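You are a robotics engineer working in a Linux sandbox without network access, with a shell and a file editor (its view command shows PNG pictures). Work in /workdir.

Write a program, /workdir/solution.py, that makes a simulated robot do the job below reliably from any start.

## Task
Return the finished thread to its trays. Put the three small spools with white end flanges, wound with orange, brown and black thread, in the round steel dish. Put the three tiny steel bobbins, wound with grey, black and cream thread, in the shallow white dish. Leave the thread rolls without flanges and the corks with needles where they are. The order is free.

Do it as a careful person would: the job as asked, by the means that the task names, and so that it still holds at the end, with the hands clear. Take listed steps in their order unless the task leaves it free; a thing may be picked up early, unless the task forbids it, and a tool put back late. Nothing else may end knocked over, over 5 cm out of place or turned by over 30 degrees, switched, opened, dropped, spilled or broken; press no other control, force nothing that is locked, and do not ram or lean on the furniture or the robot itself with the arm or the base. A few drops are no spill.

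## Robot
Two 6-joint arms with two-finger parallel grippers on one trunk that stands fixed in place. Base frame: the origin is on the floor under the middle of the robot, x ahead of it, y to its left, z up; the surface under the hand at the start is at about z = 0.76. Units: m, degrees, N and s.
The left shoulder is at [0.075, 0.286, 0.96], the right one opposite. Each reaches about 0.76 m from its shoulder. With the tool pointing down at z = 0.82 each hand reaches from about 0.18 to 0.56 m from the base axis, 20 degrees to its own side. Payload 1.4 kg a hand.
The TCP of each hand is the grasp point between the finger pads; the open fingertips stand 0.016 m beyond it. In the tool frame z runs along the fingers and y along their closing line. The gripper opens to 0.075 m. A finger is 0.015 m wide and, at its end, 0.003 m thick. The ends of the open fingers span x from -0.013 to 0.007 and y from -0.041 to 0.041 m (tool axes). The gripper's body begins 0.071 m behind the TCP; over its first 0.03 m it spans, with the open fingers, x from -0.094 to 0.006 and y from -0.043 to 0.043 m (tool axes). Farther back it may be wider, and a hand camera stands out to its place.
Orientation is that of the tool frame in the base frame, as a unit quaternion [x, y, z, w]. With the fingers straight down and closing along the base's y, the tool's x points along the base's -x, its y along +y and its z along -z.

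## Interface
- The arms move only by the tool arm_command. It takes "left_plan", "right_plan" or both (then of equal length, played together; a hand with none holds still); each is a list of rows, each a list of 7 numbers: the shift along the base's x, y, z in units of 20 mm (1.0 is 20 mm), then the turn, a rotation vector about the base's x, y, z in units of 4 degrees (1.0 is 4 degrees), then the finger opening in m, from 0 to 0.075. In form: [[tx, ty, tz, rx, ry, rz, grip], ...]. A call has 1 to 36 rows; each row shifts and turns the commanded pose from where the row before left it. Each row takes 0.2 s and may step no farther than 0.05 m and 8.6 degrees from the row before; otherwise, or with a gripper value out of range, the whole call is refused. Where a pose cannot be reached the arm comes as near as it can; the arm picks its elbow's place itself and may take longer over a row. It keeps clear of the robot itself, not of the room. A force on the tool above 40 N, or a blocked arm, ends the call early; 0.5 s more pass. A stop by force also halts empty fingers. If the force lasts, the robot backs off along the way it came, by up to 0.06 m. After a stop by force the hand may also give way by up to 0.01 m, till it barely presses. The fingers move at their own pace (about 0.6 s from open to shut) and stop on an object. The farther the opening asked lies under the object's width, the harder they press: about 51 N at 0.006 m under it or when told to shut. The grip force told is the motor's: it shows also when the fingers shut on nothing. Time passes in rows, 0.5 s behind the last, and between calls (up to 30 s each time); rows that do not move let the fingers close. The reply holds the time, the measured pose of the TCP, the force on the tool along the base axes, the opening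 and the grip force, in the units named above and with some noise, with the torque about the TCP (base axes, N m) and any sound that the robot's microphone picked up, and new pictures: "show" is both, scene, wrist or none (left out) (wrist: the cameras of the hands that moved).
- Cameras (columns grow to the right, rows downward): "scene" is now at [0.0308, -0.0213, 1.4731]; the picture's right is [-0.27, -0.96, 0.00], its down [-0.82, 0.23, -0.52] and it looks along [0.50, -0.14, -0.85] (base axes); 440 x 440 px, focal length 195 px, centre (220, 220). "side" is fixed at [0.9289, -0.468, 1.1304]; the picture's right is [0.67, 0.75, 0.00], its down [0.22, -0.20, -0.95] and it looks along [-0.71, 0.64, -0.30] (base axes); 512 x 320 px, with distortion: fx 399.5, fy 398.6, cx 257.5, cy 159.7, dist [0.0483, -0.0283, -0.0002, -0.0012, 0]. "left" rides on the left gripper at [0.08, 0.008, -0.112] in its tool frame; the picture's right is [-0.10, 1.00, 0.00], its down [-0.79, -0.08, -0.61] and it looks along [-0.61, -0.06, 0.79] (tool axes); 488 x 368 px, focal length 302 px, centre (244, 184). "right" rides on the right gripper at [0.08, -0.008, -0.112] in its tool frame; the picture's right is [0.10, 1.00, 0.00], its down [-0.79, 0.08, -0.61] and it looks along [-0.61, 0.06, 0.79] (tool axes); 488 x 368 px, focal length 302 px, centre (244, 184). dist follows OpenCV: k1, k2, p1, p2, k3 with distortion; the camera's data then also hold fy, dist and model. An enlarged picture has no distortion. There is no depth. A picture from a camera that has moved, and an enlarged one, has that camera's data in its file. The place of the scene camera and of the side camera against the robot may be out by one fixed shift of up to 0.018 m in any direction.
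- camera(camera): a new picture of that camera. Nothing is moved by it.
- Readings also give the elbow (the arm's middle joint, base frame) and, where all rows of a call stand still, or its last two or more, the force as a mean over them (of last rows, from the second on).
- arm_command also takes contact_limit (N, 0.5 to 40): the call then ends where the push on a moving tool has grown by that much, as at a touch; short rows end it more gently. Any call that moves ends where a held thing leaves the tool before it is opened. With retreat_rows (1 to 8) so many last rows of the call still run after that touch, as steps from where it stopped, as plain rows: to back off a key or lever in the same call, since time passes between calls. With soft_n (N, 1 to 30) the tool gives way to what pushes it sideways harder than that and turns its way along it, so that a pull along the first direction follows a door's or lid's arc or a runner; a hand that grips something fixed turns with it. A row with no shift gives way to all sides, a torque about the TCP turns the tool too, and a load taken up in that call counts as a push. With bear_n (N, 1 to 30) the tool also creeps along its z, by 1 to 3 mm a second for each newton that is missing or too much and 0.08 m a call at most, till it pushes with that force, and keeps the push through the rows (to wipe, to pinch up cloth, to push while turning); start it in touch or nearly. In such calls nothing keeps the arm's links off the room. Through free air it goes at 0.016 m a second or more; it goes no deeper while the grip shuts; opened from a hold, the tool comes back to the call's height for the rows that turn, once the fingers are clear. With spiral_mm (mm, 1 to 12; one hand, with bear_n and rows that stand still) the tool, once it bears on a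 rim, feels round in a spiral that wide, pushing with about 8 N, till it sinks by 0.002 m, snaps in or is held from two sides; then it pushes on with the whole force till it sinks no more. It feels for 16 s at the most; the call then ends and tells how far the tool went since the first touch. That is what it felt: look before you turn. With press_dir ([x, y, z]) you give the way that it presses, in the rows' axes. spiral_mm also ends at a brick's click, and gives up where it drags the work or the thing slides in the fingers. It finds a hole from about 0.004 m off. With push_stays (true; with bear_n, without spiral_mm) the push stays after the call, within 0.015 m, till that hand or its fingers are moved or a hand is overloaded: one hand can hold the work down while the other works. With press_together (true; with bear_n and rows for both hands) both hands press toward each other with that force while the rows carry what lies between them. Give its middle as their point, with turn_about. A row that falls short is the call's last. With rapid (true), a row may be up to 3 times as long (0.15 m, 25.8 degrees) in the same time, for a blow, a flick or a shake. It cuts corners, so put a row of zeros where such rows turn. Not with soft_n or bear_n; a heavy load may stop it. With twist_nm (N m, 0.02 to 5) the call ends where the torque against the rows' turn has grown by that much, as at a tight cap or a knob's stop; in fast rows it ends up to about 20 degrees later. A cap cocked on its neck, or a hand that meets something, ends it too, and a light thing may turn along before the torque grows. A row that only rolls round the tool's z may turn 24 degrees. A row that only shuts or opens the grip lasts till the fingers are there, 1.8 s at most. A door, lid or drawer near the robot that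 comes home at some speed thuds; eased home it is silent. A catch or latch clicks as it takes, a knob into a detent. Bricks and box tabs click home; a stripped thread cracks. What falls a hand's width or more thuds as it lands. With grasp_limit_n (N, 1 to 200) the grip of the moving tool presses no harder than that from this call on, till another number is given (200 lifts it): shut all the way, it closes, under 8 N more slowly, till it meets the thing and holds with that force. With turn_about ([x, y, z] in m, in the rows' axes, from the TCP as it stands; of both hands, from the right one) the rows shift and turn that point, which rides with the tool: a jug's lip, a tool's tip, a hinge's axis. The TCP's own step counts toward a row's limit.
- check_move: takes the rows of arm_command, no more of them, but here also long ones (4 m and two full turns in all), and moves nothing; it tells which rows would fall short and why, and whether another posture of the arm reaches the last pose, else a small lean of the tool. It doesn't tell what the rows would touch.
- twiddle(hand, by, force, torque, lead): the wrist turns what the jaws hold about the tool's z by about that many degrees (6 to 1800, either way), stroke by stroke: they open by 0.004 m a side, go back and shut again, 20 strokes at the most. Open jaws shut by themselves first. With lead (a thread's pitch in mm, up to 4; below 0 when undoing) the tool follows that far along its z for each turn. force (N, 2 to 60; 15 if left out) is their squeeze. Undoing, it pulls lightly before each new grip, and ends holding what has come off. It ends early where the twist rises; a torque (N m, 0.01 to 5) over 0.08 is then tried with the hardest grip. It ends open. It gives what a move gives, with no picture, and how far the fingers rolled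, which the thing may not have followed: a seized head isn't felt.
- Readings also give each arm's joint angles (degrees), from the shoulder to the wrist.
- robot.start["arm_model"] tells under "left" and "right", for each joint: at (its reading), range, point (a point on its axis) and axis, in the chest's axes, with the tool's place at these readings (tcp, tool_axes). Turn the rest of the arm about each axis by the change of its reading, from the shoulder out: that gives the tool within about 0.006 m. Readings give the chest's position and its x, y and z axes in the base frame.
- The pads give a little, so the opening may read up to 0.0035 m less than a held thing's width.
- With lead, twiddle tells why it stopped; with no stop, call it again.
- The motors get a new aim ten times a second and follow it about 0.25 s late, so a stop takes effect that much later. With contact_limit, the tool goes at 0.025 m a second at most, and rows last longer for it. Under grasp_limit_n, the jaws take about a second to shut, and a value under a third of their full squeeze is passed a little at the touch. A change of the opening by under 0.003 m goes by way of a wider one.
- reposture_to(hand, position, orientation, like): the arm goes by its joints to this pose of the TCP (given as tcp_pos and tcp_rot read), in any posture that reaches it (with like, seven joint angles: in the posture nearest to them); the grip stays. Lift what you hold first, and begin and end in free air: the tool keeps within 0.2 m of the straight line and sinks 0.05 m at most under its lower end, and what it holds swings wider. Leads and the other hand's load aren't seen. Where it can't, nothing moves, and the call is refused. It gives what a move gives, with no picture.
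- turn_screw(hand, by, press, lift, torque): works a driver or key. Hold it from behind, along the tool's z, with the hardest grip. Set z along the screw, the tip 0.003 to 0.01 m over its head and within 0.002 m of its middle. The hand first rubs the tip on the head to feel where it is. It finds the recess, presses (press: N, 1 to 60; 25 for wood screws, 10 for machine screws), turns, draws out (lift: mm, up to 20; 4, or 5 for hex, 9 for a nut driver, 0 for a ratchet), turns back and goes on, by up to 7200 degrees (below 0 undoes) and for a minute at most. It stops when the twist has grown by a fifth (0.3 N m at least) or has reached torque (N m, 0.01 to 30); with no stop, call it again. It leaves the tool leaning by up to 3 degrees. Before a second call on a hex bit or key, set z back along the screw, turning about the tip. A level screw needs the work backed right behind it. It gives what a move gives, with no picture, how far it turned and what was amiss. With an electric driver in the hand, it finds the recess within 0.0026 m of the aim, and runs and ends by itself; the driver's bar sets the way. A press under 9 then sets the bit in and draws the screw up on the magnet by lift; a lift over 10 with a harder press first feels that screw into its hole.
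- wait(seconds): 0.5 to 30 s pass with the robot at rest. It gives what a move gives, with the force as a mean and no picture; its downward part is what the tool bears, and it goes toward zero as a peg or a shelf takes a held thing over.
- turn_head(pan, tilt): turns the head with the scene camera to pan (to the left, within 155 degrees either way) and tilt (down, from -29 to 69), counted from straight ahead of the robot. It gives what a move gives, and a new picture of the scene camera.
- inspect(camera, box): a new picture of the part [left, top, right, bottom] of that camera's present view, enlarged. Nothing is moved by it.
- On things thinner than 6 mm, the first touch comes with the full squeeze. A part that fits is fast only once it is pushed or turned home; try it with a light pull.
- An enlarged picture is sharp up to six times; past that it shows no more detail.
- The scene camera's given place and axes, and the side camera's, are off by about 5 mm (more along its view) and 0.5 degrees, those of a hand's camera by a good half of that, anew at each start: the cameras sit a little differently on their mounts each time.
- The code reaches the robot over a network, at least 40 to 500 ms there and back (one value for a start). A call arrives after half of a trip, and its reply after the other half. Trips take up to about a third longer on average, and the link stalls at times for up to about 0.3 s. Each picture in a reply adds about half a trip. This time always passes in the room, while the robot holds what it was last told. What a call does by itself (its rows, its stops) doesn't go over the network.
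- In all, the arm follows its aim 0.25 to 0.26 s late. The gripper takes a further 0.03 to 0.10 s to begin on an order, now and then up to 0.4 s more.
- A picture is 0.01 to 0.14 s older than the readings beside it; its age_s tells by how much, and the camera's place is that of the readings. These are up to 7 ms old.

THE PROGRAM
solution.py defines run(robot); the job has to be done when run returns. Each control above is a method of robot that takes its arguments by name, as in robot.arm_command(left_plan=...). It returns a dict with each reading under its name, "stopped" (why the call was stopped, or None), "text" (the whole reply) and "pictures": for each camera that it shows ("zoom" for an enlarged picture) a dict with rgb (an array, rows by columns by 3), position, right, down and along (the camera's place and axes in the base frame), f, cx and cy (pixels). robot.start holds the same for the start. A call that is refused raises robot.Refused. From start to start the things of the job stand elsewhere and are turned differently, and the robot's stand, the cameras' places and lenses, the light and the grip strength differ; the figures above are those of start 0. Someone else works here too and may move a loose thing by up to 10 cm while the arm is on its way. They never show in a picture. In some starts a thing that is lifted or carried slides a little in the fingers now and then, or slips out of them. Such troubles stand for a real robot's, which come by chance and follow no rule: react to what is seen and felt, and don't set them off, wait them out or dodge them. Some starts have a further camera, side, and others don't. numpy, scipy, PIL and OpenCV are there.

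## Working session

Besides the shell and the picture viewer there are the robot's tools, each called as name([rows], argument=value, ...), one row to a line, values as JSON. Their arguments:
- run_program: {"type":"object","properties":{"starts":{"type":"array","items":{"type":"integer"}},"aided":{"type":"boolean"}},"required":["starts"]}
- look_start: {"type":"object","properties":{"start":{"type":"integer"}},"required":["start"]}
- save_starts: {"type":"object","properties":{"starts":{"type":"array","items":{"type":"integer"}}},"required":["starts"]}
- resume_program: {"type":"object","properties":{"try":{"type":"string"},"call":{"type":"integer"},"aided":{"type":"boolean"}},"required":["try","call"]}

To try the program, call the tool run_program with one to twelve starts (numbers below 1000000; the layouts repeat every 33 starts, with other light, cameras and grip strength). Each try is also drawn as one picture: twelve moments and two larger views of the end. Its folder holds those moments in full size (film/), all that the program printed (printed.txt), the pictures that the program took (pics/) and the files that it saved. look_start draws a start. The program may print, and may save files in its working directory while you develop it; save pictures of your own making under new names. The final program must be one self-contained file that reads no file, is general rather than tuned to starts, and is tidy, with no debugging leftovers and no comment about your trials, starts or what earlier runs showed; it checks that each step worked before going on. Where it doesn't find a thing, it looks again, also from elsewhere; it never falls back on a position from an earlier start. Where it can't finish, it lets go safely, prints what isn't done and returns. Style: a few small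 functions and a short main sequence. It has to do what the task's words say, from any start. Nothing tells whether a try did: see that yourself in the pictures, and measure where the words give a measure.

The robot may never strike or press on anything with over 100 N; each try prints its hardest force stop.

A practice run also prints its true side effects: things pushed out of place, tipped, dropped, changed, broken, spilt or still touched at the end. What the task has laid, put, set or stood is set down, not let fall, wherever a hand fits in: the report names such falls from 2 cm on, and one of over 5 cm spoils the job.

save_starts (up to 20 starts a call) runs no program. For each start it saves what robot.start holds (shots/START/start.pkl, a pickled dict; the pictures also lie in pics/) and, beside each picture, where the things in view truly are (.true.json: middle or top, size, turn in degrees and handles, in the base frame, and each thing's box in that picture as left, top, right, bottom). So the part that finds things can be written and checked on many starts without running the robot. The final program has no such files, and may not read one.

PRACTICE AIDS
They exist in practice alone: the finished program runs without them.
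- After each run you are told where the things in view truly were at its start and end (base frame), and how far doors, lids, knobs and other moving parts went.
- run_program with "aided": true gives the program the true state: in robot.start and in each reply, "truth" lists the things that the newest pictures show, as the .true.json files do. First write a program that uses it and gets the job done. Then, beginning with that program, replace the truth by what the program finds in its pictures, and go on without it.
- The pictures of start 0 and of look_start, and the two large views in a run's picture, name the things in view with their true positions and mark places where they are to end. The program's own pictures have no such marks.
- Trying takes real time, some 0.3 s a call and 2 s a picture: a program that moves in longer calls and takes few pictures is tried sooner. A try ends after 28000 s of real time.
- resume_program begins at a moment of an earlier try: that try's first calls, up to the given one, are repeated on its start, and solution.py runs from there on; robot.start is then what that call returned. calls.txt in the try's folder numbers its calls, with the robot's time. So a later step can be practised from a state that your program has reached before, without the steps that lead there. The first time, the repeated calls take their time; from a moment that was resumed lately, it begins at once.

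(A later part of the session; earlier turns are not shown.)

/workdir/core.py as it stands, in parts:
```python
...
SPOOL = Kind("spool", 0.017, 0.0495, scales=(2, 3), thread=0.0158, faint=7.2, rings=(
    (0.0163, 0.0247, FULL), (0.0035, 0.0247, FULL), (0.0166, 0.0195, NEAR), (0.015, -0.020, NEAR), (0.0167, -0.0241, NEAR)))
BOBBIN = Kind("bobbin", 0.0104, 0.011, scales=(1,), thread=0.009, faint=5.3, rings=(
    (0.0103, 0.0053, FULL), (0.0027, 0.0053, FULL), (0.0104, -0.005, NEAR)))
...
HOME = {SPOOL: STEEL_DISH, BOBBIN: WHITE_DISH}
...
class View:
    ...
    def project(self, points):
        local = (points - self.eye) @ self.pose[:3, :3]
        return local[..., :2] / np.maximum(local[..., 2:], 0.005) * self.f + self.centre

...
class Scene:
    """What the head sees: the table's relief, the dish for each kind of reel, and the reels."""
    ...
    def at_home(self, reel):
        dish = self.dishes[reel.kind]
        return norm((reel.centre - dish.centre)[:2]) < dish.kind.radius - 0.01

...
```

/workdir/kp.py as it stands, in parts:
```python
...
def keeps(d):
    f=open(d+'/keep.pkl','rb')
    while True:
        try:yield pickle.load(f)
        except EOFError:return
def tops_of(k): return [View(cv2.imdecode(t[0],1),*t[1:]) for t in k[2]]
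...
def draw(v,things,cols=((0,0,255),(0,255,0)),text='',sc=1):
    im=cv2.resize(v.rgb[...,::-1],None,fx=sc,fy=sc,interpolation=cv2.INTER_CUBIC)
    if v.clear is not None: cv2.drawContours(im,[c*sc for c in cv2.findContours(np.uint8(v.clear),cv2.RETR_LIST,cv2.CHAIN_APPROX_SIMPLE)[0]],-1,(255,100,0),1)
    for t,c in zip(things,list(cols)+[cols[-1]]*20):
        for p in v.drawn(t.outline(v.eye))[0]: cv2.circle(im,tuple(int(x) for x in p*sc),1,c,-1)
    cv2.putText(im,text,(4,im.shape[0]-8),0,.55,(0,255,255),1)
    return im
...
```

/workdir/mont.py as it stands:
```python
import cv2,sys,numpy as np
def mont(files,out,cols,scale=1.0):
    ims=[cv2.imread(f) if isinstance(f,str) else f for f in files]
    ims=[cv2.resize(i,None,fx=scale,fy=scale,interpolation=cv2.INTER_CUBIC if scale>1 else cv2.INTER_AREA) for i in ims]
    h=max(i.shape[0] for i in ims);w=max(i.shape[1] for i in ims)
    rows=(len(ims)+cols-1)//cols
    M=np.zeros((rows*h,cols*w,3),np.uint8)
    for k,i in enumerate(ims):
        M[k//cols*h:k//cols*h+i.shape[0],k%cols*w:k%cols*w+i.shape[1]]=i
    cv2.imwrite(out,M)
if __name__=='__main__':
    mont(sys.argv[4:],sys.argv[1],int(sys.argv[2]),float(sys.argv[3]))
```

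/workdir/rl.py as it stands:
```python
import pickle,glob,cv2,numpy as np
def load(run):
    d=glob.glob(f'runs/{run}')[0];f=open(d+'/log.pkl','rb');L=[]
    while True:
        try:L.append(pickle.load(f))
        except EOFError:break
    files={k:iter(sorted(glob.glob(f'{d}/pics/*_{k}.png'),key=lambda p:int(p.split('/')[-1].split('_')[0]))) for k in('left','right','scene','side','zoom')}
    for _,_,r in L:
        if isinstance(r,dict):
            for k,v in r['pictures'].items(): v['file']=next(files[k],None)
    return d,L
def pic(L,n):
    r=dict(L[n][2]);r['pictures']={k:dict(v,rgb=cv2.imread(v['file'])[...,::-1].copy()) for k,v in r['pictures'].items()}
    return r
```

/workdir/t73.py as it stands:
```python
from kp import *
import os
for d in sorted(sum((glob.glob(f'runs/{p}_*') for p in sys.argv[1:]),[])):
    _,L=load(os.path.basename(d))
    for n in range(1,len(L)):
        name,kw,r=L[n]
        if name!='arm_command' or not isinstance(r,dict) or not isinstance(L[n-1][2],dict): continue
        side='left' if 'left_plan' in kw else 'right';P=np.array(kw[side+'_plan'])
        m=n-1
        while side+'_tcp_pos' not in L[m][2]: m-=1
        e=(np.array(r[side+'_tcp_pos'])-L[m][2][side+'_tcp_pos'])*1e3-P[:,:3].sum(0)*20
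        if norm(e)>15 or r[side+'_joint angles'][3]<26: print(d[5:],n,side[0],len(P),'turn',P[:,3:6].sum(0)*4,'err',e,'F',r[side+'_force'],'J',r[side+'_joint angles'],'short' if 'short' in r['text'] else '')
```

run_program(starts=[463244,745092,249788,614914,707747,121314,214215,795724,943088,333720])

```text
start 463244: the program ran to its end; ended at 706 s after 268 calls; force stops 0; side effects: none; picture: runs/033_start463244/film.png
truly, at the start (base frame, m): thread spool middle [0.332, -0.003, 0.777], turned -96.0 degrees; bobbin dish middle [0.405, 0.13, 0.781], turned -90.0 degrees; thread spool middle [0.476, 0.002, 0.777], turned -94.0 degrees; thread spool middle [0.411, -0.003, 0.777], turned -96.0 degrees; bobbin middle [0.477, -0.106, 0.77], turned -86.0 degrees; button dish middle [0.54, 0.11, 0.772], turned -90.0 degrees; bobbin middle [0.441, -0.104, 0.77], turned -75.0 degrees; bobbin middle [0.372, -0.1, 0.766], turned -96.0 degrees; linen thread roll middle [0.254, -0.005, 0.779], turned -92.0 degrees; sewing needle middle [0.296, -0.111, 0.787], turned 56.0 degrees; sewing needle middle [0.291, -0.102, 0.785], turned 57.0 degrees; sewing needle middle [0.294, -0.116, 0.781], turned 56.0 degrees; sewing needle middle [0.289, -0.121, 0.779], turned 57.0 degrees; sewing needle middle [0.295, -0.108, 0.78], turned 56.0 degrees; sewing needle middle [0.289, -0.112, 0.774], turned 57.0 degrees; sewing needle middle [0.294, -0.098, 0.777], turned 57.0 degrees
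truly, at the end (base frame, m): thread spool middle [0.369, 0.106, 0.791], turned -143.0 degrees; bobbin dish middle [0.405, 0.13, 0.781], turned -90.0 degrees; thread spool middle [0.406, 0.165, 0.791], turned -149.0 degrees; thread spool middle [0.428, 0.105, 0.791], turned -125.0 degrees; bobbin middle [0.552, 0.125, 0.778], turned -54.0 degrees; button dish middle [0.54, 0.11, 0.772], turned -90.0 degrees; bobbin middle [0.524, 0.1, 0.778], turned -125.0 degrees; bobbin middle [0.547, 0.091, 0.774], turned -114.0 degrees; bag lining middle [0.334, 0.416, 0.775], its own corners [[0.227, 0.535, 0.774], [0.232, 0.303, 0.774], [0.425, 0.302, 0.776], [0.42, 0.535, 0.776]], 100% lying open; felt-covered pressing board middle [0.33, 0.42, 0.767], turned -90.0 degrees; zip tape middle [0.319, -0.344, 0.761], turned to 0.0 degrees (shut 0.0, open 100.0); zip pull middle [0.273, -0.341, 0.765], turned to -0.0 degrees (shut 0.0, open 165.0); zip tape middle [0.379, -0.352, 0.762], turned to -0.0 degrees (shut 0.0, open 100.0); zip tape middle [0.304, -0.311, 0.763], turned to -0.0 degrees (shut 0.0, open 100.0); fine metal zip middle [0.367, -0.311, 0.764], turned -90.0 degrees; zip slider middle [0.262, -0.341, 0.762], slid to -0.0 (shut 0.0, open 0.312)
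truly, parts that move: zip tape turns from 0 (shut) to 100 (open) degrees: 0 at the start, 0 to 0 on the way, 0 at the end; zip tape turns from 0 (shut) to 100 (open) degrees: -0 at the start, -0 to -0 on the way, -0 at the end; zip tape turns from 0 (shut) to 100 (open) degrees: -0 at the start, -0 to -0 on the way, -0 at the end; zip slider slides from 0 (shut) to 312 (open) mm: -0 at the start, -0 to -0 on the way, -0 at the end; zip tape turns from 0 (shut) to 100 (open) degrees: 0 at the start, 0 to 0 on the way, 0 at the end; zip pull turns from 0 (shut) to 165 (open) degrees: -0 at the start, -0 to -0 on the way, -0 at the end; zip tape turns from 0 (shut) to 100 (open) degrees: 0 at the start, -0.5 to 0 on the way, -0.5 at the end; zip tape turns from 0 (shut) to 100 (open) degrees: -0 at the start, -0 to -0 on the way, -0 at the end
Done: all spools and bobbins are in their dishes

start 745092: the program ran to its end; ended at 658 s after 269 calls; force stops 0; side effects: none; picture: runs/033_start745092/film.png
truly, at the start (base frame, m): thread spool middle [0.282, -0.053, 0.777], turned -96.0 degrees; bobbin dish middle [0.355, 0.08, 0.781], turned -90.0 degrees; thread spool middle [0.426, -0.048, 0.777], turned -94.0 degrees; thread spool middle [0.361, -0.053, 0.777], turned -96.0 degrees; bobbin middle [0.427, -0.156, 0.77], turned -86.0 degrees; button dish middle [0.49, 0.06, 0.772], turned -90.0 degrees; bobbin middle [0.391, -0.154, 0.77], turned -75.0 degrees; bobbin middle [0.334, -0.155, 0.766], turned 136.0 degrees; zip pull middle [0.362, -0.212, 0.766], turned to -0.0 degrees (shut 0.0, open 165.0); zip tape middle [0.351, -0.23, 0.762], turned to -0.7 degrees (shut 0.0, open 100.0); antique brass zip middle [0.363, -0.248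, 0.761], turned -90.0 degrees; zip slider middle [0.375, -0.213, 0.763], slid to 0.0 (shut 0.0, open 0.179); zip slider middle [0.39, -0.268, 0.763], slid to 0.0 (shut 0.0, open 0.14); zip tape middle [0.351, -0.287, 0.763], turned to 0.0 degrees (shut 0.0, open 100.0); zip pull middle [0.403, -0.269, 0.765], turned to -0.0 degrees (shut 0.0, open 165.0); zip tape middle [0.39, -0.265, 0.762], turned to -1.0 degrees (shut 0.0, open 100.0)
truly, at the end (base frame, m): thread spool middle [0.323, 0.054, 0.791], turned -149.0 degrees; bobbin dish middle [0.355, 0.08, 0.781], turned -90.0 degrees; thread spool middle [0.349, 0.115, 0.791], turned -31.0 degrees; thread spool middle [0.375, 0.059, 0.791], turned -126.0 degrees; bobbin middle [0.487, 0.08, 0.778], turned -29.0 degrees; button dish middle [0.49, 0.06, 0.772], turned -90.0 degrees; bobbin middle [0.473, 0.048, 0.778], turned -73.0 degrees; bobbin middle [0.51, 0.053, 0.774], turned -5.0 degrees; bag lining middle [0.284, 0.366, 0.775], its own corners [[0.177, 0.485, 0.774], [0.182, 0.253, 0.774], [0.375, 0.252, 0.776], [0.37, 0.485, 0.776]], 100% lying open; fine metal zip middle [0.317, -0.361, 0.764], turned -90.0 degrees; zip tape middle [0.312, -0.343, 0.762], turned to -0.0 degrees (shut 0.0, open 100.0); felt-covered pressing board middle [0.28, 0.37, 0.767], turned -90.0 degrees; zip tape middle [0.314, -0.314, 0.762], turned to 0.0 degrees (shut 0.0, open 100.0); long two-way metal zip middle [0.352, -0.332, 0.761], turned -90.0 degrees; zip tape middle [0.296, -0.328, 0.761], turned to -0.0 degrees (shut 0.0, open 100.0); zip pull middle [0.378, -0.369, 0.768], turned to -0.0 degrees (shut 0.0, open 165.0)
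truly, parts that move: zip pull turns from 0 (shut) to 165 (open) degrees: -0 at the start, -0 to -0 on the way, -0 at the end; zip tape turns from 0 (shut) to 100 (open) degrees: -0.7 at the start, -0.7 to -0.7 on the way, -0.7 at the end; zip slider slides from 0 (shut) to 179 (open) mm: 0 at the start, 0 to 0 on the way, 0 at the end; zip slider slides from 0 (shut) to 140 (open) mm: 0 at the start, 0 to 0 on the way, 0 at the end; zip tape turns from 0 (shut) to 100 (open) degrees: 0 at the start, 0 to 0 on the way, 0 at the end; zip pull turns from 0 (shut) to 165 (open) degrees: -0 at the start, -0 to -0 on the way, -0 at the end; zip tape turns from 0 (shut) to 100 (open) degrees: -1 at the start, -1 to -1 on the way, -1 at the end; zip pull turns from 0 (shut) to 165 (open) degrees: -0 at the start, -0 to -0 on the way, -0 at the end
Done: all spools and bobbins are in their dishes

start 249788: the program ran to its end; ended at 744 s after 286 calls; force stops 0; side effects: none; picture: runs/033_start249788/film.png
truly, at the start (base frame, m): thread spool middle [0.382, -0.003, 0.777], turned -96.0 degrees; bobbin dish middle [0.455, 0.13, 0.781], turned -90.0 degrees; thread spool middle [0.526, 0.002, 0.777], turned -94.0 degrees; thread spool middle [0.461, -0.003, 0.777], turned -96.0 degrees; bobbin middle [0.527, -0.106, 0.77], turned -86.0 degrees; button dish middle [0.59, 0.11, 0.772], turned -90.0 degrees; bobbin middle [0.491, -0.104, 0.77], turned -75.0 degrees; bobbin middle [0.451, -0.064, 0.766], turned -164.0 degrees; sewing needle middle [0.346, -0.111, 0.787], turned 56.0 degrees; sewing needle middle [0.341, -0.102, 0.785], turned 57.0 degrees; sewing needle middle [0.344, -0.116, 0.781], turned 56.0 degrees; sewing needle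 middle [0.339, -0.121, 0.779], turned 57.0 degrees; sewing needle middle [0.345, -0.108, 0.78], turned 56.0 degrees; printed needle cork middle [0.295, -0.111, 0.775], turned 64.0 degrees; sewing needle middle [0.344, -0.098, 0.777], turned 57.0 degrees; sewing needle middle [0.339, -0.112, 0.774], turned 57.0 degrees
truly, at the end (base frame, m): thread spool middle [0.418, 0.114, 0.791], turned -156.0 degrees; bobbin dish middle [0.455, 0.13, 0.781], turned -90.0 degrees; thread spool middle [0.459, 0.164, 0.791], turned 151.0 degrees; thread spool middle [0.474, 0.101, 0.791], turned 95.0 degrees; bobbin middle [0.604, 0.094, 0.774], turned -168.0 degrees; button dish middle [0.585, 0.105, 0.772], turned -89.0 degrees; bobbin middle [0.567, 0.089, 0.774], turned -146.0 degrees; bobbin middle [0.601, 0.118, 0.774], turned -173.0 degrees; bag lining middle [0.384, 0.416, 0.775], its own corners [[0.277, 0.535, 0.774], [0.282, 0.303, 0.774], [0.475, 0.302, 0.776], [0.47, 0.535, 0.776]], 100% lying open; zip pull middle [0.323, -0.341, 0.765], turned to -0.0 degrees (shut 0.0, open 165.0); zip slider middle [0.312, -0.341, 0.762], slid to -0.0 (shut 0.0, open 0.312); zip tape middle [0.309, -0.342, 0.762], turned to 0.0 degrees (shut 0.0, open 100.0); felt-covered pressing board middle [0.38, 0.42, 0.767], turned -90.0 degrees; zip tape middle [0.369, -0.344, 0.761], turned to 0.0 degrees (shut 0.0, open 100.0); zip tape middle [0.354, -0.311, 0.763], turned to -0.0 degrees (shut 0.0, open 100.0); zip tape middle [0.286, -0.309, 0.764], turned to 0.0 degrees (shut 0.0, open 100.0)
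truly, parts that move: zip pull turns from 0 (shut) to 165 (open) degrees: -0 at the start, -0 to -0 on the way, -0 at the end; zip slider slides from 0 (shut) to 312 (open) mm: -0 at the start, -0 to -0 on the way, -0 at the end; zip tape turns from 0 (shut) to 100 (open) degrees: 0 at the start, 0 to 0 on the way, 0 at the end; zip tape turns from 0 (shut) to 100 (open) degrees: 0 at the start, 0 to 0 on the way, 0 at the end; zip tape turns from 0 (shut) to 100 (open) degrees: -0 at the start, -0 to -0 on the way, -0 at the end; zip tape turns from 0 (shut) to 100 (open) degrees: 0 at the start, 0 to 0 on the way, 0 at the end; zip tape turns from 0 (shut) to 100 (open) degrees: 0 at the start, 0 to 0 on the way, 0 at the end; zip tape turns from 0 (shut) to 100 (open) degrees: -0 at the start, -0 to -0 on the way, -0 at the end
Done: all spools and bobbins are in their dishes

start 614914: the program ran to its end; ended at 783 s after 318 calls; force stops 0; side effects: none; picture: runs/033_start614914/film.png
truly, at the start (base frame, m): thread spool middle [0.282, -0.003, 0.777], turned -96.0 degrees; bobbin dish middle [0.355, 0.13, 0.781], turned -90.0 degrees; thread spool middle [0.426, 0.002, 0.777], turned -94.0 degrees; thread spool middle [0.361, -0.003, 0.777], turned -96.0 degrees; bobbin middle [0.427, -0.106, 0.77], turned -86.0 degrees; button dish middle [0.49, 0.11, 0.772], turned -90.0 degrees; bobbin middle [0.391, -0.104, 0.77], turned -75.0 degrees; bobbin middle [0.345, -0.109, 0.766], turned -77.0 degrees; sewing needle middle [0.246, -0.111, 0.787], turned 56.0 degrees; sewing needle middle [0.244, -0.116, 0.781], turned 56.0 degrees; sewing needle middle [0.245, -0.108, 0.78], turned 56.0 degrees; sewing needle middle [0.308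, -0.054, 0.785], turned 43.0 degrees; sewing needle middle [0.308, -0.048, 0.785], turned 43.0 degrees; sewing needle middle [0.244, -0.098, 0.777], turned 57.0 degrees; sewing needle middle [0.303, -0.05, 0.779], turned 46.0 degrees; zip tape middle [0.32, -0.139, 0.762], turned to -0.5 degrees (shut 0.0, open 100.0)
truly, at the end (base frame, m): thread spool middle [0.334, 0.091, 0.791], turned -118.0 degrees; bobbin dish middle [0.355, 0.13, 0.781], turned -90.0 degrees; thread spool middle [0.326, 0.151, 0.791], turned -144.0 degrees; thread spool middle [0.382, 0.117, 0.791], turned 83.0 degrees; bobbin middle [0.507, 0.125, 0.774], turned -144.0 degrees; button dish middle [0.49, 0.11, 0.772], turned -90.0 degrees; bobbin middle [0.501, 0.086, 0.778], turned -137.0 degrees; bobbin middle [0.468, 0.121, 0.774], turned -64.0 degrees; zip tape middle [0.329, -0.352, 0.762], turned to -0.0 degrees (shut 0.0, open 100.0); bag lining middle [0.284, 0.416, 0.775], its own corners [[0.177, 0.535, 0.774], [0.182, 0.303, 0.774], [0.375, 0.302, 0.776], [0.37, 0.535, 0.776]], 100% lying open; fine metal zip middle [0.317, -0.311, 0.764], turned -90.0 degrees; zip pull middle [0.378, -0.319, 0.768], turned to -0.0 degrees (shut 0.0, open 165.0); felt-covered pressing board middle [0.28, 0.42, 0.767], turned -90.0 degrees; zip tape middle [0.269, -0.344, 0.761], turned to 0.0 degrees (shut 0.0, open 100.0); two-way coil zip middle [0.387, -0.36, 0.764], turned -90.0 degrees; zip tape middle [0.378, -0.321, 0.765], turned to -0.1 degrees (shut 0.0, open 100.0)
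truly, parts that move: zip tape turns from 0 (shut) to 100 (open) degrees: -0.5 at the start, -0.5 to -0 on the way, -0 at the end; zip tape turns from 0 (shut) to 100 (open) degrees: -0 at the start, -0 to -0 on the way, -0 at the end; zip pull turns from 0 (shut) to 165 (open) degrees: -0 at the start, -0 to -0 on the way, -0 at the end; zip tape turns from 0 (shut) to 100 (open) degrees: -0.1 at the start, -0.1 to -0.1 on the way, -0.1 at the end; zip slider slides from 0 (shut) to 176 (open) mm: 0 at the start, 0 to 0 on the way, 0 at the end; zip tape turns from 0 (shut) to 100 (open) degrees: 0 at the start, 0 to 0 on the way, 0 at the end; zip tape turns from 0 (shut) to 100 (open) degrees: -0 at the start, -0 to -0 on the way, -0 at the end; zip tape turns from 0 (shut) to 100 (open) degrees: -0.2 at the start, -0.2 to -0.2 on the way, -0.2 at the end
Not done: 2 of 3 bobbins seen in the white dish, 0 outside it

start 707747: the program ran to its end; ended at 688 s after 271 calls; force stops 0; side effects: none; picture: runs/033_start707747/film.png
truly, at the start (base frame, m): thread spool middle [0.282, 0.047, 0.777], turned -96.0 degrees; bobbin dish middle [0.355, 0.18, 0.781], turned -90.0 degrees; thread spool middle [0.426, 0.052, 0.777], turned -94.0 degrees; thread spool middle [0.361, 0.047, 0.777], turned -96.0 degrees; bobbin middle [0.427, -0.056, 0.77], turned -86.0 degrees; button dish middle [0.49, 0.16, 0.772], turned -90.0 degrees; bobbin middle [0.391, -0.054, 0.77], turned -75.0 degrees; bobbin middle [0.319, -0.045, 0.766], turned 178.0 degrees; sewing needle middle [0.246, -0.061, 0.787], turned 56.0 degrees; zip tape middle [0.295, -0.127, 0.762], turned to 0.6 degrees (shut 0.0, open 100.0); zip tape middle [0.302, -0.147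, 0.761], turned to -0.0 degrees (shut 0.0, open 100.0); zip pull middle [0.362, -0.112, 0.766], turned to -0.0 degrees (shut 0.0, open 165.0); sewing needle middle [0.242, -0.052, 0.785], turned 57.0 degrees; zip tape middle [0.351, -0.13, 0.762], turned to -0.7 degrees (shut 0.0, open 100.0); zip tape middle [0.32, -0.089, 0.762], turned to -0.5 degrees (shut 0.0, open 100.0); sewing needle middle [0.245, -0.058, 0.78], turned 56.0 degrees
truly, at the end (base frame, m): thread spool middle [0.334, 0.149, 0.791], turned -126.0 degrees; bobbin dish middle [0.355, 0.18, 0.781], turned -90.0 degrees; thread spool middle [0.388, 0.177, 0.791], turned 72.0 degrees; thread spool middle [0.33, 0.205, 0.791], turned 164.0 degrees; bobbin middle [0.506, 0.147, 0.778], turned -123.0 degrees; button dish middle [0.49, 0.16, 0.772], turned -90.0 degrees; bobbin middle [0.475, 0.161, 0.778], turned 27.0 degrees; bobbin middle [0.496, 0.176, 0.774], turned 113.0 degrees; zip tape middle [0.329, -0.302, 0.762], turned to -0.0 degrees (shut 0.0, open 100.0); zip tape middle [0.269, -0.294, 0.761], turned to 0.0 degrees (shut 0.0, open 100.0); two-way coil zip middle [0.387, -0.31, 0.764], turned -90.0 degrees; fine metal zip middle [0.317, -0.261, 0.764], turned -90.0 degrees; zip pull middle [0.378, -0.269, 0.768], turned to -0.0 degrees (shut 0.0, open 165.0); bag lining middle [0.284, 0.466, 0.775], its own corners [[0.177, 0.585, 0.774], [0.182, 0.353, 0.774], [0.375, 0.352, 0.776], [0.37, 0.585, 0.776]], 100% lying open; zip tape middle [0.378, -0.271, 0.765], turned to -0.1 degrees (shut 0.0, open 100.0); zip pull middle [0.223, -0.291, 0.765], turned to -0.0 degrees (shut 0.0, open 165.0)
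truly, parts that move: zip tape turns from 0 (shut) to 100 (open) degrees: 0.6 at the start, 0.6 to 0.6 on the way, 0.6 at the end; zip tape turns from 0 (shut) to 100 (open) degrees: -0 at the start, -0 to -0 on the way, -0 at the end; zip pull turns from 0 (shut) to 165 (open) degrees: -0 at the start, -0 to -0 on the way, -0 at the end; zip tape turns from 0 (shut) to 100 (open) degrees: -0.7 at the start, -0.7 to -0.7 on the way, -0.7 at the end; zip tape turns from 0 (shut) to 100 (open) degrees: -0.5 at the start, -0.5 to -0.5 on the way, -0.5 at the end; zip tape turns from 0 (shut) to 100 (open) degrees: -0 at the start, -0 to -0 on the way, -0 at the end; zip tape turns from 0 (shut) to 100 (open) degrees: 0 at the start, 0 to 0 on the way, 0 at the end; zip tape turns from 0 (shut) to 100 (open) degrees: -0.1 at the start, -0.1 to -0.1 on the way, -0.1 at the end
Done: all spools and bobbins are in their dishes

start 121314: the program ran to its end; ended at 760 s after 268 calls; force stops 0; side effects: none; picture: runs/033_start121314/film.png
truly, at the start (base frame, m): thread spool middle [0.282, 0.047, 0.777], turned -96.0 degrees; bobbin dish middle [0.355, 0.18, 0.781], turned -90.0 degrees; thread spool middle [0.426, 0.052, 0.777], turned -94.0 degrees; thread spool middle [0.361, 0.047, 0.777], turned -96.0 degrees; bobbin middle [0.427, -0.056, 0.77], turned -86.0 degrees; button dish middle [0.49, 0.16, 0.772], turned -90.0 degrees; bobbin middle [0.391, -0.054, 0.77], turned -75.0 degrees; bobbin middle [0.36, -0.008, 0.766], turned -54.0 degrees; sewing needle middle [0.246, -0.061, 0.787], turned 56.0 degrees; sewing needle middle [0.242, -0.052, 0.785], turned 57.0 degrees; sewing needle middle [0.244, -0.066, 0.781], turned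 56.0 degrees; sewing needle middle [0.239, -0.071, 0.779], turned 57.0 degrees; sewing needle middle [0.245, -0.058, 0.78], turned 56.0 degrees; sewing needle middle [0.244, -0.048, 0.777], turned 57.0 degrees; sewing needle middle [0.24, -0.062, 0.774], turned 57.0 degrees; sewing needle middle [0.243, -0.053, 0.772], turned 57.0 degrees
truly, at the end (base frame, m): thread spool middle [0.344, 0.158, 0.791], turned 58.0 degrees; bobbin dish middle [0.355, 0.18, 0.781], turned -90.0 degrees; thread spool middle [0.388, 0.188, 0.791], turned -79.0 degrees; thread spool middle [0.344, 0.211, 0.791], turned 150.0 degrees; bobbin middle [0.503, 0.177, 0.779], turned 91.0 degrees; button dish middle [0.49, 0.16, 0.772], turned -90.0 degrees; bobbin middle [0.469, 0.158, 0.778], turned -29.0 degrees; bobbin middle [0.49, 0.143, 0.774], turned -144.0 degrees; zip tape middle [0.329, -0.301, 0.762], turned to -0.0 degrees (shut 0.0, open 100.0); zip tape middle [0.269, -0.294, 0.761], turned to 0.0 degrees (shut 0.0, open 100.0); fine metal zip middle [0.317, -0.261, 0.764], turned -90.0 degrees; two-way coil zip middle [0.387, -0.31, 0.764], turned -90.0 degrees; bag lining middle [0.284, 0.466, 0.775], its own corners [[0.177, 0.585, 0.774], [0.182, 0.353, 0.774], [0.375, 0.352, 0.776], [0.37, 0.585, 0.776]], 100% lying open; zip pull middle [0.378, -0.269, 0.768], turned to -0.0 degrees (shut 0.0, open 165.0); zip tape middle [0.378, -0.271, 0.765], turned to -0.1 degrees (shut 0.0, open 100.0); zip slider middle [0.385, -0.27, 0.765], slid to 0.0 (shut 0.0, open 0.176)
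truly, parts that move: zip tape turns from 0 (shut) to 100 (open) degrees: -0 at the start, -0 to -0 on the way, -0 at the end; zip tape turns from 0 (shut) to 100 (open) degrees: 0 at the start, 0 to 0 on the way, 0 at the end; zip pull turns from 0 (shut) to 165 (open) degrees: -0 at the start, -0 to -0 on the way, -0 at the end; zip tape turns from 0 (shut) to 100 (open) degrees: -0.1 at the start, -0.1 to -0.1 on the way, -0.1 at the end; zip slider slides from 0 (shut) to 176 (open) mm: 0 at the start, 0 to 0 on the way, 0 at the end; zip tape turns from 0 (shut) to 100 (open) degrees: -0 at the start, -0 to -0 on the way, -0 at the end; zip tape turns from 0 (shut) to 100 (open) degrees: -0 at the start, -0 to -0 on the way, -0 at the end; zip tape turns from 0 (shut) to 100 (open) degrees: -0.2 at the start, -0.2 to -0.2 on the way, -0.2 at the end
Done: all spools and bobbins are in their dishes

start 214215: the program ran to its end; ended at 731 s after 266 calls; force stops 0; side effects: none; picture: runs/033_start214215/film.png
truly, at the start (base frame, m): thread spool middle [0.382, -0.053, 0.777], turned -96.0 degrees; bobbin dish middle [0.455, 0.08, 0.781], turned -90.0 degrees; thread spool middle [0.526, -0.048, 0.777], turned -94.0 degrees; thread spool middle [0.461, -0.053, 0.777], turned -96.0 degrees; bobbin middle [0.527, -0.156, 0.77], turned -86.0 degrees; button dish middle [0.59, 0.06, 0.772], turned -90.0 degrees; bobbin middle [0.491, -0.154, 0.77], turned -75.0 degrees; bobbin middle [0.404, -0.155, 0.766], turned 98.0 degrees; sewing needle middle [0.346, -0.161, 0.787], turned 56.0 degrees; sewing needle middle [0.341, -0.152, 0.785], turned 57.0 degrees; sewing needle middle [0.344, -0.166, 0.781], turned 56.0 degrees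; printed needle cork middle [0.295, -0.161, 0.775], turned 64.0 degrees; sewing needle middle [0.339, -0.171, 0.779], turned 57.0 degrees; sewing needle middle [0.345, -0.158, 0.78], turned 56.0 degrees; sewing needle middle [0.344, -0.148, 0.777], turned 57.0 degrees; linen thread roll middle [0.302, -0.112, 0.777], turned -102.0 degrees
truly, at the end (base frame, m): thread spool middle [0.426, 0.073, 0.791], turned 23.0 degrees; bobbin dish middle [0.455, 0.08, 0.781], turned -91.0 degrees; thread spool middle [0.468, 0.12, 0.791], turned -123.0 degrees; thread spool middle [0.478, 0.055, 0.791], turned 35.0 degrees; bobbin middle [0.606, 0.047, 0.779], turned -37.0 degrees; button dish middle [0.59, 0.06, 0.772], turned -90.0 degrees; bobbin middle [0.573, 0.055, 0.779], turned -76.0 degrees; bobbin middle [0.59, 0.075, 0.774], turned 29.0 degrees; bag lining middle [0.384, 0.366, 0.775], its own corners [[0.277, 0.485, 0.774], [0.282, 0.253, 0.774], [0.475, 0.252, 0.776], [0.47, 0.485, 0.776]], 100% lying open; zip pull middle [0.323, -0.391, 0.765], turned to -0.0 degrees (shut 0.0, open 165.0); zip tape middle [0.354, -0.361, 0.763], turned to -0.0 degrees (shut 0.0, open 100.0); felt-covered pressing board middle [0.38, 0.37, 0.767], turned -90.0 degrees; zip tape middle [0.351, -0.339, 0.762], turned to 0.0 degrees (shut 0.0, open 100.0); zip slider middle [0.312, -0.391, 0.762], slid to -0.0 (shut 0.0, open 0.312); zip tape middle [0.309, -0.392, 0.762], turned to 0.0 degrees (shut 0.0, open 100.0); zip tape middle [0.286, -0.359, 0.764], turned to 0.0 degrees (shut 0.0, open 100.0)
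truly, parts that move: zip pull turns from 0 (shut) to 165 (open) degrees: -0 at the start, -0 to -0 on the way, -0 at the end; zip tape turns from 0 (shut) to 100 (open) degrees: -0 at the start, -0 to -0 on the way, -0 at the end; zip slider slides from 0 (shut) to 312 (open) mm: -0 at the start, -0 to -0 on the way, -0 at the end; zip tape turns from 0 (shut) to 100 (open) degrees: 0 at the start, 0 to 0 on the way, 0 at the end; zip tape turns from 0 (shut) to 100 (open) degrees: 0 at the start, 0 to 0 on the way, 0 at the end; zip tape turns from 0 (shut) to 100 (open) degrees: 0 at the start, 0 to 0 on the way, 0 at the end; zip tape turns from 0 (shut) to 100 (open) degrees: -0 at the start, -0 to -0 on the way, -0 at the end; zip tape turns from 0 (shut) to 100 (open) degrees: 0.1 at the start, 0.1 to 0.1 on the way, 0.1 at the end
Done: all spools and bobbins are in their dishes

start 795724: the program ran to its end; ended at 779 s after 266 calls; force stops 0; side effects: none; picture: runs/033_start795724/film.png
truly, at the start (base frame, m): thread spool middle [0.282, -0.053, 0.777], turned -96.0 degrees; bobbin dish middle [0.355, 0.08, 0.781], turned -90.0 degrees; thread spool middle [0.426, -0.048, 0.777], turned -94.0 degrees; thread spool middle [0.361, -0.053, 0.777], turned -96.0 degrees; bobbin middle [0.427, -0.156, 0.77], turned -86.0 degrees; button dish middle [0.49, 0.06, 0.772], turned -90.0 degrees; bobbin middle [0.391, -0.154, 0.77], turned -75.0 degrees; bobbin middle [0.322, -0.148, 0.766], turned 143.0 degrees; sewing needle middle [0.246, -0.161, 0.787], turned 56.0 degrees; sewing needle middle [0.241, -0.152, 0.785], turned 57.0 degrees; sewing needle middle [0.244, -0.166, 0.781], turned 56.0 degrees; sewing needle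 middle [0.245, -0.158, 0.78], turned 56.0 degrees; sewing needle middle [0.239, -0.171, 0.779], turned 57.0 degrees; linen thread roll middle [0.204, -0.055, 0.779], turned -92.0 degrees; sewing needle middle [0.244, -0.148, 0.777], turned 57.0 degrees; sewing needle middle [0.239, -0.162, 0.774], turned 57.0 degrees
truly, at the end (base frame, m): thread spool middle [0.335, 0.045, 0.791], turned -125.0 degrees; bobbin dish middle [0.355, 0.08, 0.781], turned -90.0 degrees; thread spool middle [0.36, 0.12, 0.791], turned -101.0 degrees; thread spool middle [0.382, 0.069, 0.791], turned -101.0 degrees; bobbin middle [0.494, 0.038, 0.779], turned 108.0 degrees; button dish middle [0.49, 0.06, 0.772], turned -90.0 degrees; bobbin middle [0.475, 0.062, 0.779], turned 114.0 degrees; bobbin middle [0.493, 0.081, 0.774], turned -17.0 degrees; bag lining middle [0.284, 0.366, 0.775], its own corners [[0.177, 0.485, 0.774], [0.182, 0.253, 0.774], [0.375, 0.252, 0.776], [0.37, 0.485, 0.776]], 100% lying open; fine metal zip middle [0.317, -0.361, 0.764], turned -90.0 degrees; zip tape middle [0.312, -0.343, 0.762], turned to -0.0 degrees (shut 0.0, open 100.0); zip tape middle [0.329, -0.402, 0.762], turned to -0.0 degrees (shut 0.0, open 100.0); zip pull middle [0.378, -0.369, 0.768], turned to -0.0 degrees (shut 0.0, open 165.0); zip tape middle [0.378, -0.371, 0.765], turned to -0.1 degrees (shut 0.0, open 100.0); felt-covered pressing board middle [0.28, 0.37, 0.767], turned -90.0 degrees; long two-way metal zip middle [0.352, -0.332, 0.761], turned -90.0 degrees
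truly, parts that move: zip tape turns from 0 (shut) to 100 (open) degrees: -0 at the start, -0 to -0 on the way, -0 at the end; zip pull turns from 0 (shut) to 165 (open) degrees: -0 at the start, -0 to -0 on the way, -0 at the end; zip tape turns from 0 (shut) to 100 (open) degrees: -0 at the start, -0 to -0 on the way, -0 at the end; zip tape turns from 0 (shut) to 100 (open) degrees: -0.1 at the start, -0.1 to -0.1 on the way, -0.1 at the end; zip tape turns from 0 (shut) to 100 (open) degrees: 0 at the start, 0 to 0 on the way, 0 at the end; zip tape turns from 0 (shut) to 100 (open) degrees: 0 at the start, 0 to 0 on the way, 0 at the end; zip tape turns from 0 (shut) to 100 (open) degrees: -0 at the start, -0 to -0 on the way, -0 at the end; zip tape turns from 0 (shut) to 100 (open) degrees: -0 at the start, -0.5 to -0 on the way, -0.5 at the end
Done: all spools and bobbins are in their dishes

start 943088: the program ran to its end; ended at 737 s after 268 calls; force stops 0; side effects: none; picture: runs/033_start943088/film.png
truly, at the start (base frame, m): thread spool middle [0.332, -0.053, 0.777], turned -96.0 degrees; bobbin dish middle [0.405, 0.08, 0.781], turned -90.0 degrees; thread spool middle [0.476, -0.048, 0.777], turned -94.0 degrees; thread spool middle [0.411, -0.053, 0.777], turned -96.0 degrees; bobbin middle [0.477, -0.156, 0.77], turned -86.0 degrees; button dish middle [0.54, 0.06, 0.772], turned -90.0 degrees; bobbin middle [0.441, -0.154, 0.77], turned -75.0 degrees; bobbin middle [0.37, -0.153, 0.766], turned -78.0 degrees; sewing needle middle [0.296, -0.161, 0.787], turned 56.0 degrees; sewing needle middle [0.294, -0.166, 0.781], turned 56.0 degrees; sewing needle middle [0.289, -0.171, 0.779], turned 57.0 degrees; sewing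 needle middle [0.291, -0.152, 0.785], turned 57.0 degrees; sewing needle middle [0.295, -0.158, 0.78], turned 56.0 degrees; sewing needle middle [0.289, -0.162, 0.774], turned 57.0 degrees; zip tape middle [0.345, -0.227, 0.762], turned to 0.6 degrees (shut 0.0, open 100.0); zip tape middle [0.292, -0.245, 0.761], turned to -0.0 degrees (shut 0.0, open 100.0)
truly, at the end (base frame, m): thread spool middle [0.384, 0.044, 0.791], turned -125.0 degrees; bobbin dish middle [0.405, 0.08, 0.781], turned -90.0 degrees; thread spool middle [0.389, 0.112, 0.791], turned -105.0 degrees; thread spool middle [0.432, 0.064, 0.791], turned -100.0 degrees; bobbin middle [0.522, 0.058, 0.778], turned 106.0 degrees; button dish middle [0.54, 0.06, 0.772], turned -90.0 degrees; bobbin middle [0.546, 0.04, 0.779], turned -37.0 degrees; bobbin middle [0.562, 0.055, 0.774], turned 101.0 degrees; bag lining middle [0.334, 0.366, 0.775], its own corners [[0.227, 0.485, 0.774], [0.232, 0.253, 0.774], [0.425, 0.252, 0.776], [0.42, 0.485, 0.776]], 100% lying open; felt-covered pressing board middle [0.33, 0.37, 0.767], turned -90.0 degrees; zip tape middle [0.304, -0.361, 0.763], turned to -0.0 degrees (shut 0.0, open 100.0); zip tape middle [0.301, -0.339, 0.762], turned to 0.0 degrees (shut 0.0, open 100.0); zip tape middle [0.319, -0.394, 0.761], turned to 0.0 degrees (shut 0.0, open 100.0); zip tape middle [0.346, -0.328, 0.761], turned to -0.0 degrees (shut 0.0, open 100.0); zip tape middle [0.362, -0.343, 0.762], turned to -0.0 degrees (shut 0.0, open 100.0); fine metal zip middle [0.367, -0.361, 0.764], turned -90.0 degrees
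truly, parts that move: zip tape turns from 0 (shut) to 100 (open) degrees: 0.6 at the start, 0.6 to 0.6 on the way, 0.6 at the end; zip tape turns from 0 (shut) to 100 (open) degrees: -0 at the start, -0 to -0 on the way, -0 at the end; zip tape turns from 0 (shut) to 100 (open) degrees: -0 at the start, -0 to -0 on the way, -0 at the end; zip tape turns from 0 (shut) to 100 (open) degrees: 0 at the start, 0 to 0 on the way, 0 at the end; zip tape turns from 0 (shut) to 100 (open) degrees: 0 at the start, 0 to 0 on the way, 0 at the end; zip tape turns from 0 (shut) to 100 (open) degrees: -0 at the start, -0 to -0 on the way, -0 at the end; zip tape turns from 0 (shut) to 100 (open) degrees: -0 at the start, -0 to -0 on the way, -0 at the end; zip tape turns from 0 (shut) to 100 (open) degrees: -0.5 at the start, -0.5 to -0.5 on the way, -0.5 at the end
Done: all spools and bobbins are in their dishes

start 333720: the program ran to its end; ended at 767 s after 271 calls; force stops 0; side effects: none; picture: runs/033_start333720/film.png
truly, at the start (base frame, m): thread spool middle [0.332, 0.047, 0.777], turned -96.0 degrees; bobbin dish middle [0.405, 0.18, 0.781], turned -90.0 degrees; thread spool middle [0.476, 0.052, 0.777], turned -94.0 degrees; thread spool middle [0.411, 0.047, 0.777], turned -96.0 degrees; bobbin middle [0.477, -0.056, 0.77], turned -86.0 degrees; button dish middle [0.54, 0.16, 0.772], turned -90.0 degrees; bobbin middle [0.441, -0.054, 0.77], turned -75.0 degrees; bobbin middle [0.404, -0.032, 0.766], turned 49.0 degrees; sewing needle middle [0.296, -0.061, 0.787], turned 56.0 degrees; sewing needle middle [0.294, -0.066, 0.781], turned 56.0 degrees; sewing needle middle [0.292, -0.052, 0.785], turned 57.0 degrees; sewing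 needle middle [0.289, -0.071, 0.779], turned 57.0 degrees; sewing needle middle [0.295, -0.058, 0.78], turned 56.0 degrees; sewing needle middle [0.289, -0.062, 0.774], turned 57.0 degrees; sewing needle middle [0.294, -0.048, 0.777], turned 57.0 degrees; sewing needle middle [0.293, -0.053, 0.772], turned 57.0 degrees
truly, at the end (base frame, m): thread spool middle [0.379, 0.147, 0.791], turned -128.0 degrees; bobbin dish middle [0.405, 0.18, 0.781], turned -90.0 degrees; thread spool middle [0.438, 0.181, 0.791], turned -70.0 degrees; thread spool middle [0.383, 0.2, 0.791], turned 161.0 degrees; bobbin middle [0.54, 0.182, 0.778], turned -121.0 degrees; button dish middle [0.54, 0.16, 0.772], turned -90.0 degrees; bobbin middle [0.518, 0.153, 0.778], turned 25.0 degrees; bobbin middle [0.535, 0.141, 0.774], turned 168.0 degrees; zip tape middle [0.319, -0.294, 0.761], turned to 0.0 degrees (shut 0.0, open 100.0); bag lining middle [0.334, 0.466, 0.775], its own corners [[0.227, 0.585, 0.774], [0.232, 0.353, 0.774], [0.425, 0.352, 0.776], [0.42, 0.585, 0.776]], 100% lying open; zip tape middle [0.379, -0.302, 0.762], turned to -0.0 degrees (shut 0.0, open 100.0); zip pull middle [0.273, -0.291, 0.765], turned to -0.0 degrees (shut 0.0, open 165.0); felt-covered pressing board middle [0.33, 0.47, 0.767], turned -90.0 degrees; zip tape middle [0.259, -0.292, 0.762], turned to 0.0 degrees (shut 0.0, open 100.0); fine metal zip middle [0.367, -0.261, 0.764], turned -90.0 degrees; zip tape middle [0.304, -0.261, 0.763], turned to -0.0 degrees (shut 0.0, open 100.0)
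truly, parts that move: zip tape turns from 0 (shut) to 100 (open) degrees: 0 at the start, 0 to 0 on the way, 0 at the end; zip tape turns from 0 (shut) to 100 (open) degrees: -0 at the start, -0 to -0 on the way, -0 at the end; zip pull turns from 0 (shut) to 165 (open) degrees: -0 at the start, -0 to -0 on the way, -0 at the end; zip tape turns from 0 (shut) to 100 (open) degrees: 0 at the start, 0 to 0 on the way, 0 at the end; zip tape turns from 0 (shut) to 100 (open) degrees: -0 at the start, -0 to -0 on the way, -0 at the end; zip slider slides from 0 (shut) to 312 (open) mm: -0 at the start, -0 to -0 on the way, -0 at the end; zip tape turns from 0 (shut) to 100 (open) degrees: 0.8 at the start, 0.8 to 0.8 on the way, 0.8 at the end; zip tape turns from 0 (shut) to 100 (open) degrees: -0.2 at the start, -0.2 to -0.2 on the way, -0.2 at the end
Done: all spools and bobbins are in their dishes
```

```bash
cd /workdir && grep -c TROUBLE runs/033*/dev.txt; grep -h "TROUBLE\|NOTE" runs/033*/dev.txt | cut -c1-200; python t73.py 033 | cut -c1-200; grep -v "shift z13[0-9] \[0. 0. 0" runs/033_start249788/dev.txt | grep -A14 "RELEASE white" | sed 's/sp\[[^|]*|*//g' | cut -c1-220
```

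```text
runs/033_start121314/dev.txt:0
runs/033_start214215/dev.txt:0
runs/033_start249788/dev.txt:0
runs/033_start333720/dev.txt:0
runs/033_start463244/dev.txt:0
runs/033_start614914/dev.txt:0
runs/033_start707747/dev.txt:0
runs/033_start745092/dev.txt:0
runs/033_start795724/dev.txt:0
runs/033_start943088/dev.txt:0
[153 439s] RELEASE white dish [564.7 101.8  36.5 -72.2  34.2   7.4] cost 1.8
[154 444s]   shift z81 [-0.1 -1.4 -4.5] F [-1.9, -0.5, -0.8]
[157 452s]   fit white dish [2.7 2.4 8.1] 0.85 0.76
[159 457s]   fit white dish [ 0.3 -0.   0.4] 0.79 0.65
[160 461s]   shift z61 [-0.5 -0.1 -1.7] F [1.2, 0.7, -0.2]
[161 464s]   shift z36 [0.4 0.4 1.3] F [1.0, 1.5, 0.6]
[161 464s]   shift z36 [0.  0.  1.3] F [1.0, 1.5, 0.6]
[162 465s]   grip 20.0 -> 19.9 [565.9 102.9  38.6 -72.1  34.5   7.2]
[163 469s]   shift z88 [-2.3 -3.7 -9.6] F [-0.5, -0.3, -0.7]
[164 471s]   grip 0.0 -> 0.0 [540.4  91.7  79.  -71.8  33.6   6.7]
[183 485s] SCENE (40, 58) st[452.2 133.3  20.9]U 0.67 | wh[587.2 113.1  12. ]U 0.73 |    bo[ 527.3 -102.1   10.4]4/0 14.61 | bo[569.5  97.   14. ]U 9.62 | bo[557.3 113.   14. ]U 6.81
[183 485s] GRASP right [ 527.2 -102.5   25.2  -85.6    0.3   11.6] open 27 cost 4.0
[186 521s]   look 0.66 off [ 1.  -1.8 -1.5] skew [0.8 3.3 0.9] at [ 527.1 -101.    96.7  -85.3    0.5   12.3]
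[186 521s]   fit bobbin [-0.5 -0.7  0.1] 0.56 0.41
[188 527s]   look 0.64 off [ 1.1 -1.4 -1.3] skew [0.7 3.4 0.9] at [ 526.3 -103.1   65.9  -85.6    0.4   11.7]
--
[194 547s] RELEASE white dish [592.  101.3  35.6 -70.3  42.5  -3.5] cost 2.6
[195 552s]   shift z96 [-0.5  0.2 -4.2] F [5.0, 0.9, 2.2]
[198 560s]   fit white dish [ 0.1  7.  13.8] 0.67 0.64
[200 565s]   fit white dish [ 0.9 -0.5  2. ] 0.64 0.52
[201 569s]   shift z61 [ 0.  -0.2  3.3] F [-4.5, -4.0, -0.3]
[202 572s]   shift z36 [ 2.8  2.4 13.8] F [-2.8, -2.5, 0.9]
[203 575s]   shift z36 [ 1.1  0.1 -0.6] F [2.4, 2.4, -0.4]
[204 577s]   grip 20.2 -> 20.1 [595.6 104.5  34.8 -70.2  43.8  -3.6]
[205 580s]   shift z79 [ -2.4  -3.5 -11.8] F [6.1, 4.9, -3.5]
[206 583s]   grip 0.0 -> 0.1 [563.5  90.9  67.1 -69.7  42.6  -4.4]
[225 597s] SCENE (40, 58) st[452.2 133.3  21. ]U 0.71 | wh[586.3 112.5  12. ]U 0.69 |    bo[603.4 100.2  14. ]U 13.74 | bo[567.   96.5  14. ]U 12.17
[243 623s] SCENE (-40, 58) st[451.8 133.2  21. ]U 0.72 | wh[585.8 112.4  12. ]U 0.68 |    bo[602.7  99.8  14. ]U 18.46 | bo[566.6  96.3  14. ]U 12.39 | bo[450.6 -61.3   5.5]U 10.09
[243 623s] GRASP right [452.9 -64.7  19.5 -54.1   0.2  27.1] open 41 cost 7.2
[246 664s]   look 0.64 off [ 3.9 -3.   2.2] skew [0.8 2.9 0.6] at [456.6 -66.2  95.8 -54.4   0.9  26.8]
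[246 664s]   fit bobbin [ 0.8  0.  -0. ] 0.54 0.23
--
[255 694s] RELEASE white dish [581.5 130.4  36.3 -65.4  43.1  -0.6] cost 3.2
[256 698s]   shift z81 [-0.3 -0.1 -5.2] F [1.5, 0.7, -0.5]
[259 707s]   fit white dish [ 4.9  5.6 15.6] 0.48 0.45
[261 712s]   fit white dish [-3.1 -0.9  3.4] 0.59 0.65
[262 715s]   shift z61 [-2.2 -0.2 -7.8] F [2.5, 1.3, -1.4]
[263 718s]   shift z36 [ 1.8  1.6 12. ] F [-4.5, -3.7, 0.9]
[264 721s]   shift z36 [ 0.8 -0.3  1.6] F [1.7, 2.8, -0.1]
[265 722s]   grip 29.4 -> 29.3 [584.2 131.4  37.5 -64.1  43.4  -2.7]
[266 726s]   shift z82 [ -0.6  -1.3 -10.5] F [2.6, 2.2, -1.3]
[267 729s]   grip 0.0 -> 0.0 [555.9 116.6  71.8 -63.7  42.8  -3. ]
[286 742s] SCENE (40, 58) st[452.1 133.3  21. ]U 0.72 | wh[583.1 109.7  12. ]U 0.59 |    bo[601.4  98.2  14. ]U 15.97 | bo[597.9 123.7  14. ]U 15.63 | bo[564.   92.4  14. ]U 15.26
```

```bash
cd /workdir && cat > t86.py <<'E'
from kp import *
ims=[];first={}
ks=[k for k in keeps('runs/'+sys.argv[1]) if k[0]=='scene']
for i,k in enumerate(ks):
    tops=tops_of(k);f=first.setdefault(tuple(np.round(tops[0].eye,3)),tops[0])
    if i<len(ks)-4: continue
    sc=Scene(tops,f,{SPOOL:3,BOBBIN:3})
    for kind in HOME: print(k[1],kind.name,[(np.round(r.centre[:2]*1e3).tolist(),round(float(r.score),1)) for r in sc.matches[kind][:6]])
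    t=tops[0];c=t.project(sc.dishes[BOBBIN].centre).astype(int)
    im=draw(t,[r for r in sc.matches[BOBBIN] if sc.at_home(r)][:3],sc=3)
    ims.append(im[3*c[1]-220:3*c[1]+220,3*c[0]-220:3*c[0]+220])
mont(ims,'v/a.png',4,1)
E
python t86.py 033_start614914
```

```text
264 spool [([385.0, 122.0], 18.1), ([329.0, 157.0], 15.8), ([339.0, 96.0], 9.6), ([297.0, 117.0], 5.3), ([342.0, 129.0], 5.3), ([496.0, 145.0], 5.1)]
264 bobbin [([510.0, 131.0], 18.8), ([471.0, 126.0], 12.7), ([441.0, -117.0], 5.3), ([504.0, 69.0], 5.2), ([194.0, -78.0], 5.1), ([501.0, 144.0], 5.0)]
282 spool [([393.0, 125.0], 17.1), ([335.0, 159.0], 16.0), ([343.0, 100.0], 7.6), ([216.0, -60.0], 6.1), ([349.0, 131.0], 4.9), ([428.0, 119.0], 4.2)]
282 bobbin [([520.0, 133.0], 16.9), ([481.0, 129.0], 11.6), ([518.0, 91.0], 6.1), ([520.0, 72.0], 5.7), ([508.0, 145.0], 5.1), ([539.0, 88.0], 5.0)]
300 spool [([331.0, 158.0], 16.0), ([388.0, 124.0], 15.6), ([341.0, 96.0], 7.2), ([383.0, 91.0], 5.6), ([345.0, 130.0], 4.8), ([300.0, 118.0], 4.6)]
300 bobbin [([514.0, 132.0], 14.9), ([475.0, 128.0], 12.1), ([500.0, 69.0], 5.4), ([523.0, 79.0], 4.8), ([509.0, 93.0], 4.8), ([198.0, -68.0], 4.6)]
318 spool [([388.0, 123.0], 19.2), ([331.0, 158.0], 15.3), ([339.0, 99.0], 8.3), ([345.0, 130.0], 5.4), ([381.0, 91.0], 5.3), ([213.0, -59.0], 4.8)]
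318 bobbin [([514.0, 132.0], 14.3), ([475.0, 128.0], 10.4), ([516.0, 71.0], 5.8), ([482.0, 162.0], 5.5), ([502.0, 144.0], 4.9), ([220.0, -14.0], 4.8)]
```

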